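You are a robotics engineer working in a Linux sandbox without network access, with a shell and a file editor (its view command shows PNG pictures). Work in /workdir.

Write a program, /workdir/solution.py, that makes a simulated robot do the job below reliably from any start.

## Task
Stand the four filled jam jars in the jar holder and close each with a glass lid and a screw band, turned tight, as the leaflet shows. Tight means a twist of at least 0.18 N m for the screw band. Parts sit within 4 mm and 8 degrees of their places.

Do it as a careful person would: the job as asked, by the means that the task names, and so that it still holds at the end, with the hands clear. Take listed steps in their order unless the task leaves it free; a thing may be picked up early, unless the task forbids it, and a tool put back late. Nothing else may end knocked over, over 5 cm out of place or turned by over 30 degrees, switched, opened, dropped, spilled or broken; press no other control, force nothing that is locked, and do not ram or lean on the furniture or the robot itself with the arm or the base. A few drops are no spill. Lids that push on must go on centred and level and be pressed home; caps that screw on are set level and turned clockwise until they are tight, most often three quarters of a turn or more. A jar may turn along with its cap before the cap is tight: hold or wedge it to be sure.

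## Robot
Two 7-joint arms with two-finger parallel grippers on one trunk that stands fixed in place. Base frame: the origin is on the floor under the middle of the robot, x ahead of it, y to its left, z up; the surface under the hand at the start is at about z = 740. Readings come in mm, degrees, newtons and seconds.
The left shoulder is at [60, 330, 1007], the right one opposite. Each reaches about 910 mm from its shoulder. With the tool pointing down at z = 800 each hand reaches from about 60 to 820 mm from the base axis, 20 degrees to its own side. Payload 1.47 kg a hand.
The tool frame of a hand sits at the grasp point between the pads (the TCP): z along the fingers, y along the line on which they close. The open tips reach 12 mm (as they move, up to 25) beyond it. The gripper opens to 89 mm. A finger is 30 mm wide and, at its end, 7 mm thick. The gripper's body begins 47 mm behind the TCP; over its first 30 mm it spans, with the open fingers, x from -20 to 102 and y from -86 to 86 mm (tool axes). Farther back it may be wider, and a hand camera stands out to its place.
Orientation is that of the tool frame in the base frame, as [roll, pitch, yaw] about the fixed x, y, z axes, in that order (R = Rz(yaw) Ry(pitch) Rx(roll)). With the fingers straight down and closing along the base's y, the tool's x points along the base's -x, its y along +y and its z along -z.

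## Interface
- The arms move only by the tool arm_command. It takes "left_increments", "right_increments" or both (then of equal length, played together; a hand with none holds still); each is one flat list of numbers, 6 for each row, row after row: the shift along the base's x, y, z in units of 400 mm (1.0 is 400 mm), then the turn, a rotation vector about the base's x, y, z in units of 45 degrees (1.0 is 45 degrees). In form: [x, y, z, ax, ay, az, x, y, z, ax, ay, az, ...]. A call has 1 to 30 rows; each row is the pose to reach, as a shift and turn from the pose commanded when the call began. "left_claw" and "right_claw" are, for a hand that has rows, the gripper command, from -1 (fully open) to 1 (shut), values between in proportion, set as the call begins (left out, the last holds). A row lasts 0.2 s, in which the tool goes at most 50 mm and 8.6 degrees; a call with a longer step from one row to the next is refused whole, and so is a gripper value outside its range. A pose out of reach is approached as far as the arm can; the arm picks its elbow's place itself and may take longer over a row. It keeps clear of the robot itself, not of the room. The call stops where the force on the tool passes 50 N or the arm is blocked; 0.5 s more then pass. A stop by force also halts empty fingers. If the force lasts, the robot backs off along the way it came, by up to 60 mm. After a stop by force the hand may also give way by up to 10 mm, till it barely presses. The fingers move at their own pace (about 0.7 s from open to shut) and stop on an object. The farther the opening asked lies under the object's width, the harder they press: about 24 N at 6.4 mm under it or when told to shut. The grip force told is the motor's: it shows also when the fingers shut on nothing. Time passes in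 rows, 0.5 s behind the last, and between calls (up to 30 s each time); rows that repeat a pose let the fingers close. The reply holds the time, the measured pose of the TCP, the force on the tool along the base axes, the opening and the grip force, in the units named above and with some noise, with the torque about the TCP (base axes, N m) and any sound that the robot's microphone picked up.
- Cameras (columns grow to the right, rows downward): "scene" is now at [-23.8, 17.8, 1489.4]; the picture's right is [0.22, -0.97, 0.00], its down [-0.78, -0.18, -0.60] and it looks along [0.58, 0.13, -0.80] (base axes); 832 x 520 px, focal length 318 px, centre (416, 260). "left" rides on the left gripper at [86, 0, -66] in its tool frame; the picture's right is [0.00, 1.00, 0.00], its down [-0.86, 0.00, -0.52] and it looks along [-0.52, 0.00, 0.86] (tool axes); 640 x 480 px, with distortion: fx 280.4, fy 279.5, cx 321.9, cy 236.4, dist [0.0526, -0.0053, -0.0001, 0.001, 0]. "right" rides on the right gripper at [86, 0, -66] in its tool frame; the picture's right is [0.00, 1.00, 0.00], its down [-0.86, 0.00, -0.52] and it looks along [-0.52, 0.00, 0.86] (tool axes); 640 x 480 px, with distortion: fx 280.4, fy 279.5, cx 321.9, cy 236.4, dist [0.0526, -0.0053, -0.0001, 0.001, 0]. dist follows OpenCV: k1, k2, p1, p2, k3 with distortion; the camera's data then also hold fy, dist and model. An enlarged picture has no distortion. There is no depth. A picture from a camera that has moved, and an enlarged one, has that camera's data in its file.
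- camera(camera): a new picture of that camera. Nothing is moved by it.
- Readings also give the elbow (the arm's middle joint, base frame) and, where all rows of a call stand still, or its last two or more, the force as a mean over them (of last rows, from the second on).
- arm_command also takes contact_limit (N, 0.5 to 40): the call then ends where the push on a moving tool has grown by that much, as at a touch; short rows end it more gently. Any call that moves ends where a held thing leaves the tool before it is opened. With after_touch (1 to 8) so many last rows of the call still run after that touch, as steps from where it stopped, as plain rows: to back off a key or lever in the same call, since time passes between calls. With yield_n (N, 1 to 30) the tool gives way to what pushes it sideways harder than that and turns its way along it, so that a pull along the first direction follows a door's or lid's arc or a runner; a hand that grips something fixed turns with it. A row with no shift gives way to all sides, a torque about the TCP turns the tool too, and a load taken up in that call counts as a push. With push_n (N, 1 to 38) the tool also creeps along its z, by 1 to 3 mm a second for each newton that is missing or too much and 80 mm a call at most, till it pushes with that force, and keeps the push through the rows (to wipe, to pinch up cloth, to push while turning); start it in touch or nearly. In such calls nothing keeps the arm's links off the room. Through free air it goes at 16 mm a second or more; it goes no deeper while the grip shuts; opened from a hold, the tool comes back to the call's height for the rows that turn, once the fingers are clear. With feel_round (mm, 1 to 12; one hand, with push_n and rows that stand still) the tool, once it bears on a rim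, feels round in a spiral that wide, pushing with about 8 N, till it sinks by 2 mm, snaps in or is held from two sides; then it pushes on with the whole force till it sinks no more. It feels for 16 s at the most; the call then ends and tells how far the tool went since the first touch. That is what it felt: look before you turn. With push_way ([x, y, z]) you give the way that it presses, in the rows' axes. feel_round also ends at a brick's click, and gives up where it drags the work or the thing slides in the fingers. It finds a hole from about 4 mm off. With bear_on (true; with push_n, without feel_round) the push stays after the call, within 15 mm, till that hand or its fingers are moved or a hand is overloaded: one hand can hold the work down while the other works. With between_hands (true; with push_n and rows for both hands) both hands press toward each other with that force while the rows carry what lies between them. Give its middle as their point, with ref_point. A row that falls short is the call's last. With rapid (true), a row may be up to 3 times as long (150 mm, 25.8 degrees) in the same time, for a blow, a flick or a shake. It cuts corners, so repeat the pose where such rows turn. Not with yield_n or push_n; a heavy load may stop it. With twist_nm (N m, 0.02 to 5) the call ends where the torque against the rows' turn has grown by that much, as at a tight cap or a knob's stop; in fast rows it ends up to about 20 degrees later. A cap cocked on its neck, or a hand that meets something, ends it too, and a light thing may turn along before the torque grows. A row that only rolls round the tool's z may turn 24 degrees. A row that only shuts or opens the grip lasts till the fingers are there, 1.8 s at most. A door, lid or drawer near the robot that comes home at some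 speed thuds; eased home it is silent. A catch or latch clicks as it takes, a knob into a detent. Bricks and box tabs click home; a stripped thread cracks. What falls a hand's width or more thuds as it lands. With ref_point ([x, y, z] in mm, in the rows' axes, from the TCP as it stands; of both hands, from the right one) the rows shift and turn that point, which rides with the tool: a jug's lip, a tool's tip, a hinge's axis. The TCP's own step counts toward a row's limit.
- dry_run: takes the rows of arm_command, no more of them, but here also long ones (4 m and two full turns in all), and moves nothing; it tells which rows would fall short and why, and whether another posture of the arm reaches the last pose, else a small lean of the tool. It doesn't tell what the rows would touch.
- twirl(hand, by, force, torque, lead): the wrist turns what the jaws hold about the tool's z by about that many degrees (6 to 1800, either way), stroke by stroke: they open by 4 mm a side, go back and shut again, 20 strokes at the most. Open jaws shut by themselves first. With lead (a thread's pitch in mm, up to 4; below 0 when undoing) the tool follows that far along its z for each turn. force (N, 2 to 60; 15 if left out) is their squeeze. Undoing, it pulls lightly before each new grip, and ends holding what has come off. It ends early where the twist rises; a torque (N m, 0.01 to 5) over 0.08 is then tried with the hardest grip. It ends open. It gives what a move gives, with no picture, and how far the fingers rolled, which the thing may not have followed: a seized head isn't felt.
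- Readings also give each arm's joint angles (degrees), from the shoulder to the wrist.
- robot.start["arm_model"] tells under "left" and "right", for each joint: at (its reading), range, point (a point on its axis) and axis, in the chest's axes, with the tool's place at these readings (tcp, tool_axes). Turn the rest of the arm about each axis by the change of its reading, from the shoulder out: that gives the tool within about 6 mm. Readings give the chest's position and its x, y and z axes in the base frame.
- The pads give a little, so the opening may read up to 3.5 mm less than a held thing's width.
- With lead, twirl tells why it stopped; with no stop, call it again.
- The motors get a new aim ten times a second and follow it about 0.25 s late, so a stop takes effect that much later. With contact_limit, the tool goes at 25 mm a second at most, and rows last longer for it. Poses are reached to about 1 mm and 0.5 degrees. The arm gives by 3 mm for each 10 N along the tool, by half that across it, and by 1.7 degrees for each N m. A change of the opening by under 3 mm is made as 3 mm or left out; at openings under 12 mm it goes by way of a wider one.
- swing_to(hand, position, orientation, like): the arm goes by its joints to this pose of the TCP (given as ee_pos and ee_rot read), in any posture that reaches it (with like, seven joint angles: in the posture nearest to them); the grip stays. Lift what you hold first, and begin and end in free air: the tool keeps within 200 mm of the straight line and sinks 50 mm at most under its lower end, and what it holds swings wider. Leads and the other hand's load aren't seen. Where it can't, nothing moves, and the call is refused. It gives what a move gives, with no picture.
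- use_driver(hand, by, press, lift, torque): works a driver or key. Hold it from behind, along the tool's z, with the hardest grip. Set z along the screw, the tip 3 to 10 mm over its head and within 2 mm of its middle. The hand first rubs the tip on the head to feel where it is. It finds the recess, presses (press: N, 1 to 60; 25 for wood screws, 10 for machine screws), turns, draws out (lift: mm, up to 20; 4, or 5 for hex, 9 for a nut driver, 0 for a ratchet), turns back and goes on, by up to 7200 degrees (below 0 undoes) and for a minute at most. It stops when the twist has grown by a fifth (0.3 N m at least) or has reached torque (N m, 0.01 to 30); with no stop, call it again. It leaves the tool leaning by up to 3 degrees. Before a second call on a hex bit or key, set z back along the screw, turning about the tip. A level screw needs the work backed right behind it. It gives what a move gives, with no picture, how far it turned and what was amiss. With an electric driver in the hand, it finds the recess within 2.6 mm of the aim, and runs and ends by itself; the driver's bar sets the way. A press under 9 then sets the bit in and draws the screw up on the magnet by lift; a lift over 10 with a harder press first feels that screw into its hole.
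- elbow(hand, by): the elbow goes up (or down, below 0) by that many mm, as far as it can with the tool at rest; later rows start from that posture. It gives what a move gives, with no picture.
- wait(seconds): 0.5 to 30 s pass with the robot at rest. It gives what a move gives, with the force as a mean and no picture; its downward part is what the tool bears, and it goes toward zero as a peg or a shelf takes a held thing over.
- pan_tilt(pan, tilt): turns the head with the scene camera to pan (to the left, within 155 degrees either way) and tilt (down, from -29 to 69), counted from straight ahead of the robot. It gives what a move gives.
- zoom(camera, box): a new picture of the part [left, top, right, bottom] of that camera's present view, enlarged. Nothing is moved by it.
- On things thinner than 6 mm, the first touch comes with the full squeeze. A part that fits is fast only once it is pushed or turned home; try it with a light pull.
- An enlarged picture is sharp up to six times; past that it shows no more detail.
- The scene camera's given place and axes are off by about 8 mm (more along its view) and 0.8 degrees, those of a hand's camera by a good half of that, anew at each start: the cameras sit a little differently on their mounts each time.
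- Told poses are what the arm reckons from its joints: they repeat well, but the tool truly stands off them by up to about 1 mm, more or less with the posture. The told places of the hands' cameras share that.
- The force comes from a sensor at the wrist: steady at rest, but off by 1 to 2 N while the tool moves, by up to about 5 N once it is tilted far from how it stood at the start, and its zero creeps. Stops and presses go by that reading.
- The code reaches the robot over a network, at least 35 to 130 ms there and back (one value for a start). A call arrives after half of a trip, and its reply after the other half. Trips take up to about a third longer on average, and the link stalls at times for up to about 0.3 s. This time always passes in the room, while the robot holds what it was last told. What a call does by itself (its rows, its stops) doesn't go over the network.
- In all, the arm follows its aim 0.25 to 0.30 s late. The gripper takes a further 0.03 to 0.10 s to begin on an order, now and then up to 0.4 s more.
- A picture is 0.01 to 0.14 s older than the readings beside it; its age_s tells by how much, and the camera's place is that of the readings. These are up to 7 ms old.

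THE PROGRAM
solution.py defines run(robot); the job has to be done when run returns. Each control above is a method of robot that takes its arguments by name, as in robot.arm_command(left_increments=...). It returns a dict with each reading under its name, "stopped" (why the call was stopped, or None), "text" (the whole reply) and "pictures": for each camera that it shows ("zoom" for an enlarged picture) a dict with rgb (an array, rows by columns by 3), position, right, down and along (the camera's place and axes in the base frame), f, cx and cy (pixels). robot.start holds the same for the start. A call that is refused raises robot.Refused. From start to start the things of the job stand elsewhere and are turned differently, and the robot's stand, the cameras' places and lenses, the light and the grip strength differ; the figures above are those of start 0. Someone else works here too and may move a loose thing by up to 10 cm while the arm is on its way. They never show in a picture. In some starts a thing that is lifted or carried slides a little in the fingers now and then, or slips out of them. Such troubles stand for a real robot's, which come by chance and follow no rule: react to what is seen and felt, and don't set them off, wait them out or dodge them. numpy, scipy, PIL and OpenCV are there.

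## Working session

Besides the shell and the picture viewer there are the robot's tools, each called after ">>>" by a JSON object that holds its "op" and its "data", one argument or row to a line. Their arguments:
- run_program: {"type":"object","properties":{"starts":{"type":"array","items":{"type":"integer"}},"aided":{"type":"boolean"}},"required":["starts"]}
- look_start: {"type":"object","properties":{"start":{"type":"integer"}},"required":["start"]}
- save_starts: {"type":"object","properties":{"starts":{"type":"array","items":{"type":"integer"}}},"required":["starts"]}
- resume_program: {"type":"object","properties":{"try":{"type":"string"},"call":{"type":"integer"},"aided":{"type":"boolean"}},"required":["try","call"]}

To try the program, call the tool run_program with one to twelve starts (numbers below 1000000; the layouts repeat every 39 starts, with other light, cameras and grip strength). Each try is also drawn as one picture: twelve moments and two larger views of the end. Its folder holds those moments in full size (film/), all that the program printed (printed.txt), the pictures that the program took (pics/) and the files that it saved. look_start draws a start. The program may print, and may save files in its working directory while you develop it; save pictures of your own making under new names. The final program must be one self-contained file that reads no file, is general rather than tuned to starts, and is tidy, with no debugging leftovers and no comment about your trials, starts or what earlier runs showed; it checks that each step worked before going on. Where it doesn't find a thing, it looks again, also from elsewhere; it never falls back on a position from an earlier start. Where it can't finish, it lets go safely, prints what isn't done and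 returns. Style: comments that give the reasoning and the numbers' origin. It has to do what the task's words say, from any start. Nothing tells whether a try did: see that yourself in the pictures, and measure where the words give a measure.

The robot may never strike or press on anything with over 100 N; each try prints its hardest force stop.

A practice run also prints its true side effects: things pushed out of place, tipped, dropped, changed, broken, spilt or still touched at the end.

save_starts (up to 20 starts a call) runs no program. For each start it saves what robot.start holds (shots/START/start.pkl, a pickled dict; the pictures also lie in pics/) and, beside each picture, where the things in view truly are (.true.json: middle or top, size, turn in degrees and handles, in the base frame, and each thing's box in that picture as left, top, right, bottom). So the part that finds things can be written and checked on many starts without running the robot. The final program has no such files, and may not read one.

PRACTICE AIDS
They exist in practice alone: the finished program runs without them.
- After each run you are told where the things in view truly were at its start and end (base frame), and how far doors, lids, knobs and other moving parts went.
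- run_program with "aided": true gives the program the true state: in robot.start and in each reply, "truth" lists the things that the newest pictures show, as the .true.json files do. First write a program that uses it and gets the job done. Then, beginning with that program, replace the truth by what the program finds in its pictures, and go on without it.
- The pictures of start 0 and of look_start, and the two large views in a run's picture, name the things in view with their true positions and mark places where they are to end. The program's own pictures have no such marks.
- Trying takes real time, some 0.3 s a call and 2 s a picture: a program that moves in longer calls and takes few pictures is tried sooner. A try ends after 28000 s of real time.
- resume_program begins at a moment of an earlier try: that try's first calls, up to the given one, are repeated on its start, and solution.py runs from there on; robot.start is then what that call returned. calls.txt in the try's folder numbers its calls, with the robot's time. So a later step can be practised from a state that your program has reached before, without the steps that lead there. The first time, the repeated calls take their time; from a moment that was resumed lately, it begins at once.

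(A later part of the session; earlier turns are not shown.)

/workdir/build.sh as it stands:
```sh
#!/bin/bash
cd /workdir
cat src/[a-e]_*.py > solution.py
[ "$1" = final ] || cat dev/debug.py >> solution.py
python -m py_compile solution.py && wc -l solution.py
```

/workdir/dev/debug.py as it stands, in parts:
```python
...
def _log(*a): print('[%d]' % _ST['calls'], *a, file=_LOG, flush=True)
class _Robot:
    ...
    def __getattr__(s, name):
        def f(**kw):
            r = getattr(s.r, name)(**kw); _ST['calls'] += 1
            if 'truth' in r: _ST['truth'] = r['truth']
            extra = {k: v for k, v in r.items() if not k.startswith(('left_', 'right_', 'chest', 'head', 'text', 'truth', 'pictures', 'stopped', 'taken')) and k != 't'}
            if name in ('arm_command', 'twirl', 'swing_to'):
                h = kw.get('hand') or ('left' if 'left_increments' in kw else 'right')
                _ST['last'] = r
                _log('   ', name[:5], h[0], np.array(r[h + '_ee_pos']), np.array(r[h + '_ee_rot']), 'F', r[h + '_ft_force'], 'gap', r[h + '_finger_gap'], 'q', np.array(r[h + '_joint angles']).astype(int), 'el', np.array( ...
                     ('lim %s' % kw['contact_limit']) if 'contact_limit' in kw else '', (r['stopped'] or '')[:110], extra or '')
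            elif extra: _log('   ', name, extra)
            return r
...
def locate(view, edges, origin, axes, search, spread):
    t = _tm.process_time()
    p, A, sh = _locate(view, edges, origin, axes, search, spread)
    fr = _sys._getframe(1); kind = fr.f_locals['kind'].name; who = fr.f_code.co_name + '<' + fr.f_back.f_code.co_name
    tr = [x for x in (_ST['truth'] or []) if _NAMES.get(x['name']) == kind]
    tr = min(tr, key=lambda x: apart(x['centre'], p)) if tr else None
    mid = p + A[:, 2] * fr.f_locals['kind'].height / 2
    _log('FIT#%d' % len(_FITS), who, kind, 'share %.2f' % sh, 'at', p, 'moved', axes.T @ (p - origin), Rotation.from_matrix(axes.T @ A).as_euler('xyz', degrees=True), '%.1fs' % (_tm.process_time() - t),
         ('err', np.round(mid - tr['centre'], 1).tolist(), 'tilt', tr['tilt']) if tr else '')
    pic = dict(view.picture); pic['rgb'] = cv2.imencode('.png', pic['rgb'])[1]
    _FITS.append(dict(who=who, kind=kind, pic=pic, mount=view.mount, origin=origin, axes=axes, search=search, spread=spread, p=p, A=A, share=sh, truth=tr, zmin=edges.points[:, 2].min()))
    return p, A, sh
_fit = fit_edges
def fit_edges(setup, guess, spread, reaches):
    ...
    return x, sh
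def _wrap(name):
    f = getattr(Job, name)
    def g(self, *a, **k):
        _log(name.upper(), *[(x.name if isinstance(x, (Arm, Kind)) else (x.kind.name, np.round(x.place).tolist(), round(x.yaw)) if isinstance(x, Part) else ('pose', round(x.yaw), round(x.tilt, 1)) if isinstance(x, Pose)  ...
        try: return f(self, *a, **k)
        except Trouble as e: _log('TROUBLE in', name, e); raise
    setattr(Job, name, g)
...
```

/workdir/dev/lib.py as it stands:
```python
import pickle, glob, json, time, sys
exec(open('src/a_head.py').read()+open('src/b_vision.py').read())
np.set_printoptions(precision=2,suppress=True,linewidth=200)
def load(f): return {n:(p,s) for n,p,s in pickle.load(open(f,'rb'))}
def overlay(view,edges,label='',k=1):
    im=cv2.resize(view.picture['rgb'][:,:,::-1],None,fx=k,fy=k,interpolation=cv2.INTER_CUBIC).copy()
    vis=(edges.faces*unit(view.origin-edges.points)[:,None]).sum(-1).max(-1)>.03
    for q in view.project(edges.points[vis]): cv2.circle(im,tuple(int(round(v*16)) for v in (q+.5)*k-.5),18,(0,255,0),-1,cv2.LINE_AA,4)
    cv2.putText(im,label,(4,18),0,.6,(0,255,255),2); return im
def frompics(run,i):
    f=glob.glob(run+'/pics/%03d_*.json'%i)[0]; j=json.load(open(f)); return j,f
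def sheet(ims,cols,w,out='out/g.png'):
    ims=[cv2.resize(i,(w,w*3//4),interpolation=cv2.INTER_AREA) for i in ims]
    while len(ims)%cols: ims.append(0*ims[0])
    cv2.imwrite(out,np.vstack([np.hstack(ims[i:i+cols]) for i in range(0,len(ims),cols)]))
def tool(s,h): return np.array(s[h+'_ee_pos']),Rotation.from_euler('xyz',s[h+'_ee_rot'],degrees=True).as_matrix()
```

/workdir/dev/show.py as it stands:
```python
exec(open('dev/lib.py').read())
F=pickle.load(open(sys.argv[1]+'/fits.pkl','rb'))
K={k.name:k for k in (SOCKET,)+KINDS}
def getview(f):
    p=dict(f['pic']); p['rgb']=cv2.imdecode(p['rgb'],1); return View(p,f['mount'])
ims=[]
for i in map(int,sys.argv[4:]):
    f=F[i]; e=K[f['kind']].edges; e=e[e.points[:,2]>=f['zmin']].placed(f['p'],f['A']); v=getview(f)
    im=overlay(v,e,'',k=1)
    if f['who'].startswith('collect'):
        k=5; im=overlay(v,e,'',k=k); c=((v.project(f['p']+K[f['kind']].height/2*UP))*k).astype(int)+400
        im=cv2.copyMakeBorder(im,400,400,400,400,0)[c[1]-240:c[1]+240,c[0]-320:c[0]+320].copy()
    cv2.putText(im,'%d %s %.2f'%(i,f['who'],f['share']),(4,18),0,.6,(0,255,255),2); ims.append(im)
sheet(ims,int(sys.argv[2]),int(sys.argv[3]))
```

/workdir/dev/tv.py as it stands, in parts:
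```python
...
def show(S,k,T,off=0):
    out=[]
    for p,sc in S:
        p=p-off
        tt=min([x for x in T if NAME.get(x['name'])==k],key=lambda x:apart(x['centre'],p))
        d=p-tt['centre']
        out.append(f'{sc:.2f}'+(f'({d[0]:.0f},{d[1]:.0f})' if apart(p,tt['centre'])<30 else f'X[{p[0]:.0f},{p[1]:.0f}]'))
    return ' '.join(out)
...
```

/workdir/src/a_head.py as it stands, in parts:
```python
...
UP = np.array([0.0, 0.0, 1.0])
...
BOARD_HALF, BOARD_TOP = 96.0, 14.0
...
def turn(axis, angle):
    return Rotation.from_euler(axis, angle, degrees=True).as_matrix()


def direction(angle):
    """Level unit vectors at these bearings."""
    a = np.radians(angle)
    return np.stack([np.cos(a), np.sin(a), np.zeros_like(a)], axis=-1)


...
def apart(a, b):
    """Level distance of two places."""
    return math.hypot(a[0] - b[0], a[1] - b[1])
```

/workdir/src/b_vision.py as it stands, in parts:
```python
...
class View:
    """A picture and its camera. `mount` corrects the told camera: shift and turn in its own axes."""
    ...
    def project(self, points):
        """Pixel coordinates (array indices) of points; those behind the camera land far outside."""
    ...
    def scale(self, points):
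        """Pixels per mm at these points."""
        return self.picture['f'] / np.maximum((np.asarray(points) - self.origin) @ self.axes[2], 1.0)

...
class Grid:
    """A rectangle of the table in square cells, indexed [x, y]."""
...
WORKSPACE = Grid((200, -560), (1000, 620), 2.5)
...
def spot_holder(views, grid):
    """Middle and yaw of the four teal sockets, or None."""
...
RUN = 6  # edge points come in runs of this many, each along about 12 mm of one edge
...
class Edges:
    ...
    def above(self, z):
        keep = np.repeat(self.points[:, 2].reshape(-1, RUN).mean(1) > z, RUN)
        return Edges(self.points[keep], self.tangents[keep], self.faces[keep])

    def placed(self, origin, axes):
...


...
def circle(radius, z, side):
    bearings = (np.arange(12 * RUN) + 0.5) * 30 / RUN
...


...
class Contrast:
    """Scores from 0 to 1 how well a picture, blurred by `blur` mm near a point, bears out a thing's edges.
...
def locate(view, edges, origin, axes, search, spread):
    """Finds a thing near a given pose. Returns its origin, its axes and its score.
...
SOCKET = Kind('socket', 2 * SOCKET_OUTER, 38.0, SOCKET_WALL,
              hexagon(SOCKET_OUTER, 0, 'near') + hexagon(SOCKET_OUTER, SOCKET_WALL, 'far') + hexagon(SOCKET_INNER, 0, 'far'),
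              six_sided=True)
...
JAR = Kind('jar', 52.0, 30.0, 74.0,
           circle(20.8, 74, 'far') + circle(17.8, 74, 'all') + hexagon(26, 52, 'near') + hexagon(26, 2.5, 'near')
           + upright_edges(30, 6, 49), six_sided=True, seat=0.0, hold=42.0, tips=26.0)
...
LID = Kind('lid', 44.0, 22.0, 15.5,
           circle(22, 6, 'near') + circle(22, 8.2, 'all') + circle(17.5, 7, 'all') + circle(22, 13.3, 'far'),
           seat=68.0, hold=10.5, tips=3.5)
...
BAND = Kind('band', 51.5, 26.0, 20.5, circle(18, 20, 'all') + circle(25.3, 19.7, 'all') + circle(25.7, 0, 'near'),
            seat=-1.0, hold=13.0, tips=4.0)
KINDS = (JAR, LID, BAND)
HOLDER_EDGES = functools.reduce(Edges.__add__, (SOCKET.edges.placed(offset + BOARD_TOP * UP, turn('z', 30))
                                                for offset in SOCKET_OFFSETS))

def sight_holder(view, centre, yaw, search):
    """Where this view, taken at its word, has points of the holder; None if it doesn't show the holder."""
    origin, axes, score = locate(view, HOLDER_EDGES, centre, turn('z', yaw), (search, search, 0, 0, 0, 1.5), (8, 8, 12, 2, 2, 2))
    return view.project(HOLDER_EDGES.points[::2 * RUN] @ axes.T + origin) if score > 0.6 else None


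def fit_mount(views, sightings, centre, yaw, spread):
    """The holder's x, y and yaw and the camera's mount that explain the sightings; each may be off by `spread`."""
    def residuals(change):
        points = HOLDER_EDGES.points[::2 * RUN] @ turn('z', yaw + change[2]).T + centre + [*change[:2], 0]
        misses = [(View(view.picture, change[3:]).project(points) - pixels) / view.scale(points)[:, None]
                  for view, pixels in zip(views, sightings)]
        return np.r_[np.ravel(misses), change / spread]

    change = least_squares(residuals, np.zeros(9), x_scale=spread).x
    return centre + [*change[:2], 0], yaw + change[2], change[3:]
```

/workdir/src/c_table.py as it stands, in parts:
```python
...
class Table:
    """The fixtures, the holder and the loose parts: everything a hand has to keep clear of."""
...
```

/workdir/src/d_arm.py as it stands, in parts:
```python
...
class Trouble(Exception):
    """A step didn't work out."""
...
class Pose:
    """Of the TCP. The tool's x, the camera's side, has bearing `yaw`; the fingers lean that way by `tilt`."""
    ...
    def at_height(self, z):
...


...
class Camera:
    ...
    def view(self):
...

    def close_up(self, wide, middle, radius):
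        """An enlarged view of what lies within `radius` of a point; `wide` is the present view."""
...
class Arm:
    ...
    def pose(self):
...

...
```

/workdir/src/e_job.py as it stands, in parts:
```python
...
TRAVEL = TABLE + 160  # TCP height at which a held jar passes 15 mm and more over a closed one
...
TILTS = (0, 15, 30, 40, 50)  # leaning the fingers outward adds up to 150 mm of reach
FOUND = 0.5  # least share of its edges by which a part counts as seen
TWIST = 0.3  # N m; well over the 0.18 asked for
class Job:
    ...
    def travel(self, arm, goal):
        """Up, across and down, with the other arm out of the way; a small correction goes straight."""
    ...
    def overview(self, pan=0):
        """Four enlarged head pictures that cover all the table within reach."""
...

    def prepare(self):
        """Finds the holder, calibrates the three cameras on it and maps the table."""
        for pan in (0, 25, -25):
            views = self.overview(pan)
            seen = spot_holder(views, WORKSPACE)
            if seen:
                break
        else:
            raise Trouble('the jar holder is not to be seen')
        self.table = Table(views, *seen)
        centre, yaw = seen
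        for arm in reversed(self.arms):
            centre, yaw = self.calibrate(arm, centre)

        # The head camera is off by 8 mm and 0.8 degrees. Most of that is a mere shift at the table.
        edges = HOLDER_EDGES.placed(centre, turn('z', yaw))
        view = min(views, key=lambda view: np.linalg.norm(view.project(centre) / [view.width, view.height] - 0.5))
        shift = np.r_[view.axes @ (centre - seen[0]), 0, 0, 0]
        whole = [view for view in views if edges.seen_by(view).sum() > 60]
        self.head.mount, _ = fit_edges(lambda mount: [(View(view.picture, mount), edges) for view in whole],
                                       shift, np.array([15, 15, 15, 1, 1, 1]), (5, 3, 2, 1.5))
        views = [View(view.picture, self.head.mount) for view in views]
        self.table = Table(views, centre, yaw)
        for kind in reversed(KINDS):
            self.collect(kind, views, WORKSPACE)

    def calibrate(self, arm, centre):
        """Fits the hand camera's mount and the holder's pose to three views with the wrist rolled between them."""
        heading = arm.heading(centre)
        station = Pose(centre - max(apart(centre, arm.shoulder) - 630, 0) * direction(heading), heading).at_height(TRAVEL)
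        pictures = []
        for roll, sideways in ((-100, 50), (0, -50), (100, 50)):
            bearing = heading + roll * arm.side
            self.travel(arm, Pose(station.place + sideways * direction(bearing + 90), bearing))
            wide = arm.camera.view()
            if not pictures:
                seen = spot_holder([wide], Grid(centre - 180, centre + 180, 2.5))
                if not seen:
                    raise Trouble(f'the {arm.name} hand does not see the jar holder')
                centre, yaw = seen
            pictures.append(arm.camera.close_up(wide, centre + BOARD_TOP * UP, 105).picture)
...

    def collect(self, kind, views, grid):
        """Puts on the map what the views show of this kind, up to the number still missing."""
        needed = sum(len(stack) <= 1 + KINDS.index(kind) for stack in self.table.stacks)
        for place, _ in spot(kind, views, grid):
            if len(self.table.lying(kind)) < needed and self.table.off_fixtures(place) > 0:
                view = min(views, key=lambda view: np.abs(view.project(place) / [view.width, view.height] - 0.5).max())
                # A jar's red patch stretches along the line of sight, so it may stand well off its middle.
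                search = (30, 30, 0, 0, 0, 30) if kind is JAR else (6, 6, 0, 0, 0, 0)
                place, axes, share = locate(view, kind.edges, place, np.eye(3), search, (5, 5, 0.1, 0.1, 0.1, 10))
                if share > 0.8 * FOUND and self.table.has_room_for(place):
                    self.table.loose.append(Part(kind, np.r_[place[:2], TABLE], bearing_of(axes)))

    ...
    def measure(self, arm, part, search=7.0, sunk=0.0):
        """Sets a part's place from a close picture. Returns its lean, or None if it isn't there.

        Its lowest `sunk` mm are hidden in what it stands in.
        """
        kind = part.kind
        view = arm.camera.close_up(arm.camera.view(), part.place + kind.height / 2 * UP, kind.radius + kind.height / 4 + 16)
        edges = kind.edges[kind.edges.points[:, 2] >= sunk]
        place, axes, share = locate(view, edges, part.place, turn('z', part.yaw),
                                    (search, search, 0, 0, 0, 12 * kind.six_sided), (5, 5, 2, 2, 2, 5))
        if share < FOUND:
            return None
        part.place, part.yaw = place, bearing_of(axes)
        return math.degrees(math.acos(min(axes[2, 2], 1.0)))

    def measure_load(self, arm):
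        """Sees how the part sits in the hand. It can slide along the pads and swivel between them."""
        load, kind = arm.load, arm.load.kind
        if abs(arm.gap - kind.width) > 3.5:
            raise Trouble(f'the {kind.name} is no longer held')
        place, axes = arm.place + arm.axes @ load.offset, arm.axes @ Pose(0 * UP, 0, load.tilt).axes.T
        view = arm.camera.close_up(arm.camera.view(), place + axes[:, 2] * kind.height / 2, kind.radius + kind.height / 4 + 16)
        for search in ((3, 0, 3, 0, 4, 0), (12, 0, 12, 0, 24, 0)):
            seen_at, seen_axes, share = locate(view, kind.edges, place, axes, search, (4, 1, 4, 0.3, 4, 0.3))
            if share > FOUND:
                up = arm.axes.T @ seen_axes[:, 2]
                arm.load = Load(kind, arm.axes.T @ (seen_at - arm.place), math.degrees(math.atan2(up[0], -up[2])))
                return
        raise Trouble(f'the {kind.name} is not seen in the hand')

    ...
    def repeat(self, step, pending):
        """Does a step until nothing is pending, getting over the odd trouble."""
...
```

```bash
cd /workdir; python - <<'EOF'
s=open('src/b_vision.py').read()
a=s.index('def sight_holder'); b=s.index('def fit_mount')
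s=s[:a]+'''def sight_holder(view, centre, yaw):
    """Where points of the holder are in this view; None if it isn't within a few mm of the given pose."""
    origin, axes, score = locate(view, HOLDER_EDGES, centre, turn('z', yaw), (7, 7, 0, 0, 0, 2), (8, 8, 12, 2, 2, 2))
    return view.project(HOLDER_EDGES.points[::2 * RUN] @ axes.T + origin) if score > 0.6 else None


'''+s[b:]
open('src/b_vision.py','w').write(s)

s=open('src/e_job.py').read()
a=s.index('    def prepare(self)'); b=s.index('    def collect(')
s=s[:a]+'''    def prepare(self):
        """Finds the holder, calibrates the three cameras on it and maps the table."""
        for pan in (0, 25, -25):
            views = self.overview(pan)
            seen = spot_holder(views, WORKSPACE)
            close = seen and self.head.close_up(self.head.view(), seen[0], 120)
            sighting = seen and sight_holder(close, *seen)
            if sighting is not None:
                break
        else:
            raise Trouble('the jar holder is not to be seen')
        self.table = Table(views, *seen)
        centre, yaw = seen
        for arm in reversed(self.arms):
            centre, yaw = self.calibrate(arm, centre)
        # The holder is known by now; the head camera is off by about 8 mm, more along its view, and 0.8 degrees.
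        *_, self.head.mount = fit_mount([close], [sighting], centre, yaw, (0.1, 0.1, 0.1, 8, 8, 14, 0.8, 0.8, 0.8))
        views = [View(view.picture, self.head.mount) for view in views]
        self.table = Table(views, centre, yaw)
        for kind in reversed(KINDS):
            self.collect(kind, views, WORKSPACE)

    def calibrate(self, arm, centre):
        """Finds the hand camera's mount and the holder's pose from three views, with the wrist rolled between them."""
        heading = arm.heading(centre)
        station = centre - max(apart(centre, arm.shoulder) - 630, 0) * direction(heading)
        views, sightings = [], []
        for roll, sideways in ((-100, 50), (0, -50), (100, 50), (50, 0), (-50, 0)):
            bearing = heading + roll * arm.side
            self.travel(arm, Pose(station + sideways * direction(bearing + 90), bearing).at_height(TRAVEL))
            wide = arm.camera.view()
            seen = spot_holder([wide], Grid(centre - 180, centre + 180, 2.5))
            close = seen and arm.camera.close_up(wide, seen[0] + BOARD_TOP * UP, 105)
            sighting = seen and sight_holder(close, *seen)
            if sighting is not None:
                views.append(close)
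                sightings.append(sighting)
            if len(views) == 3:  # the mount is off by about 5 mm and 0.5 degrees
                centre, yaw, arm.camera.mount = fit_mount(views, sightings, *seen, (20, 20, 5, 5, 5, 5, 0.5, 0.5, 0.5))
                return centre, yaw
        raise Trouble(f'the {arm.name} hand camera does not show the jar holder')

'''+s[b:]
s=s.replace("edges = kind.edges[kind.edges.points[:, 2] >= sunk]","edges = kind.edges.above(sunk) if sunk else kind.edges")
s=s.replace("(5, 5, 0.1, 0.1, 0.1, 10))","(5, 5, 0, 0, 0, 10 * kind.six_sided))").replace("(5, 5, 2, 2, 2, 5))","(5, 5, 2, 2, 2, 5 * kind.six_sided))").replace("(4, 1, 4, 0.3, 4, 0.3)","(4, 1, 4, 0, 4, 0)")
s=s.replace("FOUND = 0.5 ","FOUND = 0.35 ")
open('src/e_job.py','w').write(s)

s=open('dev/debug.py').read()
a=s.index('_fit = fit_edges'); b=s.index('def _wrap')
s=s[:a]+'''_fit = fit_mount
def fit_mount(views, sightings, centre, yaw, spread):
    c, y, m = _fit(views, sightings, centre, yaw, spread)
    P = HOLDER_EDGES.points[::2 * RUN] @ turn('z', y).T + c
    _log('CAL', np.round(c, 2).tolist(), round(y, 2), np.round(m, 2).tolist(), 'rms', [round(float(np.sqrt((((View(v.picture, m).project(P) - s) / v.scale(P)[:, None]) ** 2).mean())), 2) for v, s in zip(views, sightings)])
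    return c, y, m
'''+s[b:]
s=s.replace("fr = _sys._getframe(1); kind = fr.f_locals['kind'].name;","fr = _sys._getframe(1); K = fr.f_locals.get('kind') or replace(SOCKET, name='holder'); kind = K.name;").replace("fr.f_locals['kind'].height","K.height")
s=s.replace("and k != 't'}","and k != 't' and 'times;' not in k and 'joints allow' not in k}")
open('dev/debug.py','w').write(s)
s=open('dev/show.py').read()
s=s.replace("e=e[e.points[:,2]>=f['zmin']].placed","e=(e.above(20) if f['zmin']>10 and f['kind']=='jar' else e).placed").replace("def getview","K['holder']=replace(SOCKET,edges=HOLDER_EDGES)\ndef getview")
open('dev/show.py','w').write(s)
EOF
cat > dev/t5.py <<'EOF'
exec(open('dev/lib.py').read())
def pic(n):
    j=json.load(open('runs/012_start0/pics/%s.json'%n)); j['rgb']=cv2.imread('runs/012_start0/pics/%s.png'%n)[:,:,::-1]; return j
M={}
for h,ids in (('right',(12,15,19)),('left',(24,27,31))):
    V=[];S=[]
    for i in ids:
        c=np.array([569,85,740.]); t=time.time()
        seen=spot_holder([View(pic('%03d_%s'%(i,h)))],Grid(c-180,c+180,2.5)); v=View(pic('%03d_zoom'%(i+1)))
        print(seen,locate(v,HOLDER_EDGES,seen[0],turn('z',seen[1]),(7,7,0,0,0,2),(8,8,12,2,2,2))[::2],time.time()-t)
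        V.append(v); S.append(sight_holder(v,*seen))
    r=fit_mount(V,S,*seen,(20,20,5,5,5,5,.5,.5,.5)); print(r); M[h]=r[2]
L=load('runs/010_start0/log.pkl')
ims=[]
C=np.array([569.3,84.6]); S=[C+[46,-46],C+[-46,-46],C+[46,46],C+[-46,46]]
def go(n,kind,o,axes,search,spread):
    v=View(L[n][0],M[h]); t=time.time()
    p,A,sh=locate(v,kind.edges,np.array(o,float),axes,search,np.array(spread,float))
    print(n,p-o,Rotation.from_matrix(axes.T@A).as_euler('xyz',degrees=True),round(sh,2),round(time.time()-t,2))
    ims.append(overlay(v,kind.edges.placed(p,A),n+' %.2f'%sh))
for k,h,z,seat in ((JAR,'left',52,754),(LID,'left',28,822),(BAND,'right',27,816.5)):
    i={JAR.name:1,LID.name:3,BAND.name:1}[k.name]
    n=k.name+'hover%dz'%i; p,R=tool(L[n][1],h); A=turn('z',L[n][1][h+'_ee_rot'][2])
    go(n,k,[p[0],p[1],740],A,[8,8,0,0,0,12*(k is JAR)],[5,5,3,0,0,10*(k is JAR)])
    for w in ('held','over'):
        n=k.name+w+'%dz'%i; p,R=tool(L[n][1],h); A=turn('z',L[n][1][h+'_ee_rot'][2])
        go(n,k,p-z*UP,A,[6,0,6,0,8,0],[5,1,5,0,5,0])
    n=k.name+'set%dz'%i; p,R=tool(L[n][1],h)
    go(n,k,[*S[i],seat],turn('z',30),[5,5,0,0,0,4*(k is JAR)],[5,5,3,3,3,3*(k is JAR)])
sheet(ims,4,480)
EOF
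./build.sh; python dev/t5.py
```

```text
1073 solution.py
(array([571.5,  80. , 740. ]), 0.0) (array([571.96,  80.75, 737.45]), 0.7663524517812869) 0.505718469619751
(array([564. ,  82.5, 740. ]), 0.0) (array([564.74,  83.71, 736.69]), 0.7714808593147143) 0.4936079978942871
(array([569.,  90., 740.]), 0.0) (array([568.82,  90.31, 737.28]), 0.8410438702090238) 0.4831700325012207
(array([569.52,  85.29, 740.  ]), np.float64(0.08984355546270331), array([ 2.41, -2.23, -4.9 ,  0.09, -0.16, -0.16]))
(array([564.,  90., 740.]), 0.0) (array([565.05,  89.14, 738.22]), 0.8489084832817917) 0.48278045654296875
(array([566.5,  80. , 740. ]), 0.0) (array([567.63,  78.48, 738.46]), 0.8136597751442505) 0.519524335861206
(array([576.5,  82.5, 740. ]), 0.0) (array([576.96,  82.47, 738.32]), 0.8279098846001836) 0.5940203666687012
(array([570.43,  84.75, 740.  ]), np.float64(-0.16667460687940985), array([-7.47, -0.58, -1.68, -0.33,  0.19, -0.27]))
jarhover1z [-1.07 -0.62  1.82] [0.   0.   0.03] 0.62 0.28
jarheld1z [ 0.34 -0.58 -2.27] [0.   0.66 0.  ] 0.68 0.13
jarover1z [-0.69 -4.41 -8.2 ] [-0.   -7.89  0.  ] 0.45 0.15
jarset1z [ 0.79 -0.32  2.15] [ 0.48 -0.13 -0.19] 0.78 0.18
lidhover3z [ 0.15 -1.11  0.1 ] [0. 0. 0.] 0.69 0.11
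lidheld3z [ 2.14  1.56 -1.7 ] [ 0.  2. -0.] 0.68 0.16
lidover3z [ 1.52  1.2  -1.88] [0.   2.29 0.  ] 0.68 0.12
lidset3z [ 0.06 -0.71  0.66] [ 3.21 -3.2   0.  ] 0.68 0.15
bandhover1z [-0.4  -0.37  1.65] [0. 0. 0.] 0.87 0.09
bandheld1z [-0.66  0.32  1.39] [-0.   -1.17  0.  ] 0.86 0.1
bandover1z [-0.35  0.27  1.23] [-0.   -1.03  0.  ] 0.85 0.09
bandset1z [ 1.58 -0.28  0.86] [-1.06 -0.45  0.  ] 0.85 0.11
```

View /workdir/out/g.png

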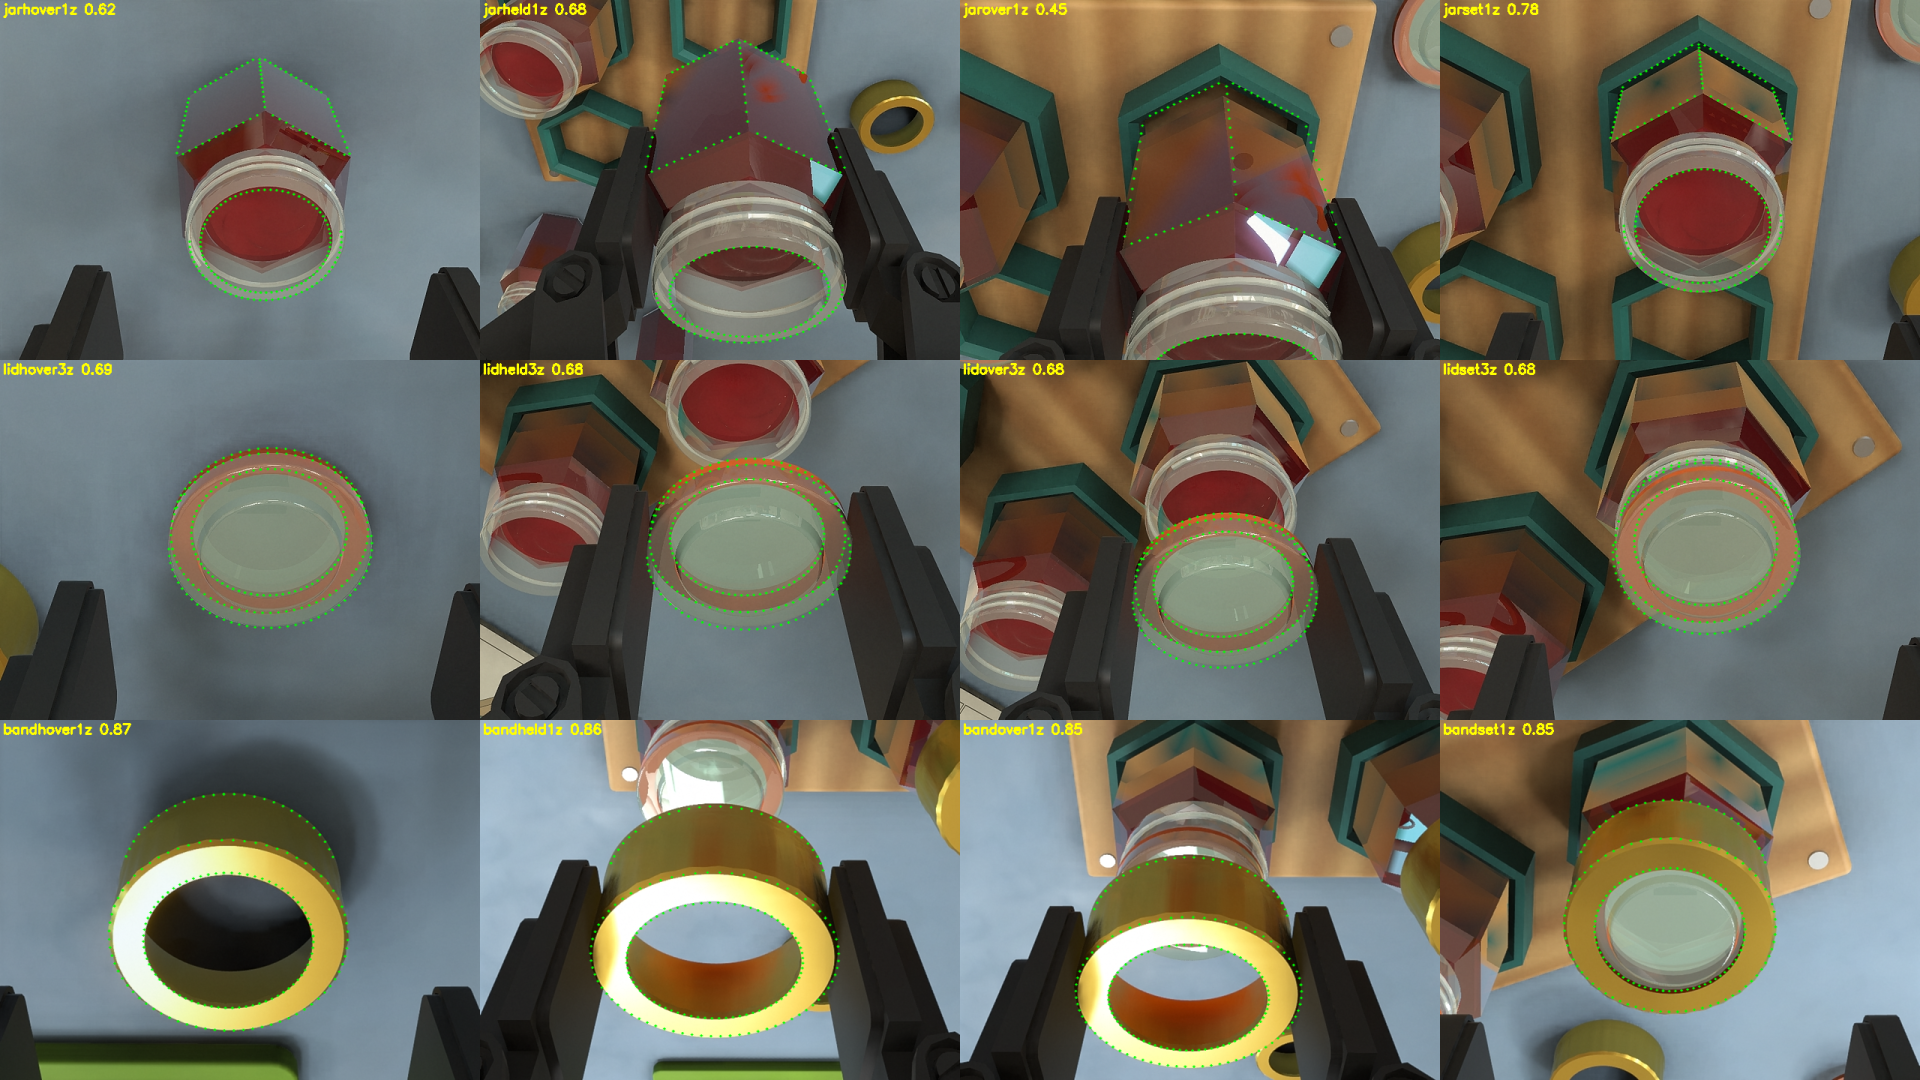

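```bash
cd /workdir; cat > dev/t6.py <<'EOF'
exec(open('dev/lib.py').read())
M={'right':np.array([2.41,-2.23,-4.9,.09,-.16,-.16]),'left':np.array([-7.47,-.58,-1.68,-.33,.19,-.27])}
L=load('runs/010_start0/log.pkl')
C=np.array([569.8,85]); S=[C+[46,-46],C+[-46,-46],C+[46,46],C+[-46,46]]
D={}
for k,h,z,seat,ids in ((JAR,'left',52,754,range(4)),(LID,'left',28,822,(1,3)),(BAND,'right',26.5,816.5,(0,1,3))):
    D[k.name]=[]
    for i in ids:
        for w in ('hover','held','set'):
            n=k.name+w+'%dz'%i
            if n not in L: continue
            p,R=tool(L[n][1],h); A=turn('z',L[n][1][h+'_ee_rot'][2]); v=View(L[n][0],M[h])
            o={'hover':np.array([p[0],p[1],740]),'held':p-z*UP,'set':np.array([*S[i],seat])}[w]
            if w=='held': A=R@turn('x',180)
            p,A,sh=locate(v,k.edges,o,A,[4,4,0,0,0,4*(k is JAR)],[5,5,0,0,0,5*(k is JAR)])
            print(n,p-o,round(sh,2)); D[k.name].append((v,p,A,w))
ims=[]
for k,rr,zz in ((JAR,(13,26),(50,78)),(LID,(13,26),(-3,25)),(BAND,(15,28),(-3,25))):
    r=np.arange(*rr,.1); z=np.arange(*zz,.1); im=np.zeros((len(z),len(r),3))
    for v,p,A,w in D[k.name]:
        c=Contrast(v,None,p,.2,.3)
        for j,rad in enumerate(r):
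            for ch,side in ((2,'near'),(1,'far')):
                c.edges=circle(rad,0,side); im[:,j,ch]+=c(p+z[:,None]*A[:,2],np.repeat(A[None],len(z),0))
    im/=im.max((0,1))+1e-9
    im=cv2.resize((im[::-1]**1.5*255).astype(np.uint8),None,fx=4,fy=4,interpolation=cv2.INTER_LINEAR)
    for g in range(*rr): x=int((g-rr[0])*40+2); im[::6,x]=255; cv2.putText(im,str(g),(x+2,12),0,.4,(255,255,255))
    for g in range(*zz): y=int(im.shape[0]-(g-zz[0])*40-2); im[y,::6]=255; cv2.putText(im,str(g),(2,y-2),0,.4,(255,255,255))
    ims.append(im)
cv2.imwrite('out/g.png',np.hstack(ims))
EOF
python dev/t6.py | tr '\n' ';'
```

```text
jarhover0z [ 0.72 -2.03  0.  ] 0.59;jarheld0z [-0.46 -1.03  0.01] 0.58;jarset0z [ 0.25 -0.19  0.  ] 0.73;jarhover1z [-0.95 -0.13  0.  ] 0.55;jarheld1z [ 1.26 -2.93  0.01] 0.46;jarset1z [ 0.13 -0.32  0.  ] 0.7;jarhover2z [ 1.07 -0.47  0.  ] 0.55;jarheld2z [ 0.57 -0.64 -0.  ] 0.55;jarset2z [-0.2 -0.2  0. ] 0.63;jarhover3z [ 0.77 -0.57  0.  ] 0.57;jarheld3z [-0.06 -1.83 -0.  ] 0.53;jarset3z [-0.09 -0.85  0.  ] 0.67;lidhover1z [ 0.36 -0.35  0.  ] 0.7;lidheld1z [ 0.28 -0.75 -0.  ] 0.68;lidset1z [-1.05 -0.39  0.  ] 0.72;lidhover3z [ 0.22 -1.05  0.  ] 0.69;lidheld3z [ 0.82 -0.07 -0.  ] 0.66;lidset3z [ 0.01 -0.29  0.  ] 0.68;bandhover0z [ 0.07 -0.66  0.  ] 0.84;bandheld0z [-0.77 -2.08 -0.01] 0.78;bandset0z [0.16 0.25 0.  ] 0.84;bandhover1z [-0.12 -1.89  0.  ] 0.84;bandheld1z [-0.86 -1.29  0.  ] 0.82;bandset1z [ 0.4  -0.19  0.  ] 0.83;bandhover3z [ 0.2  -0.03  0.  ] 0.84;bandheld3z [ 0.11 -1.1   0.  ] 0.81;
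```

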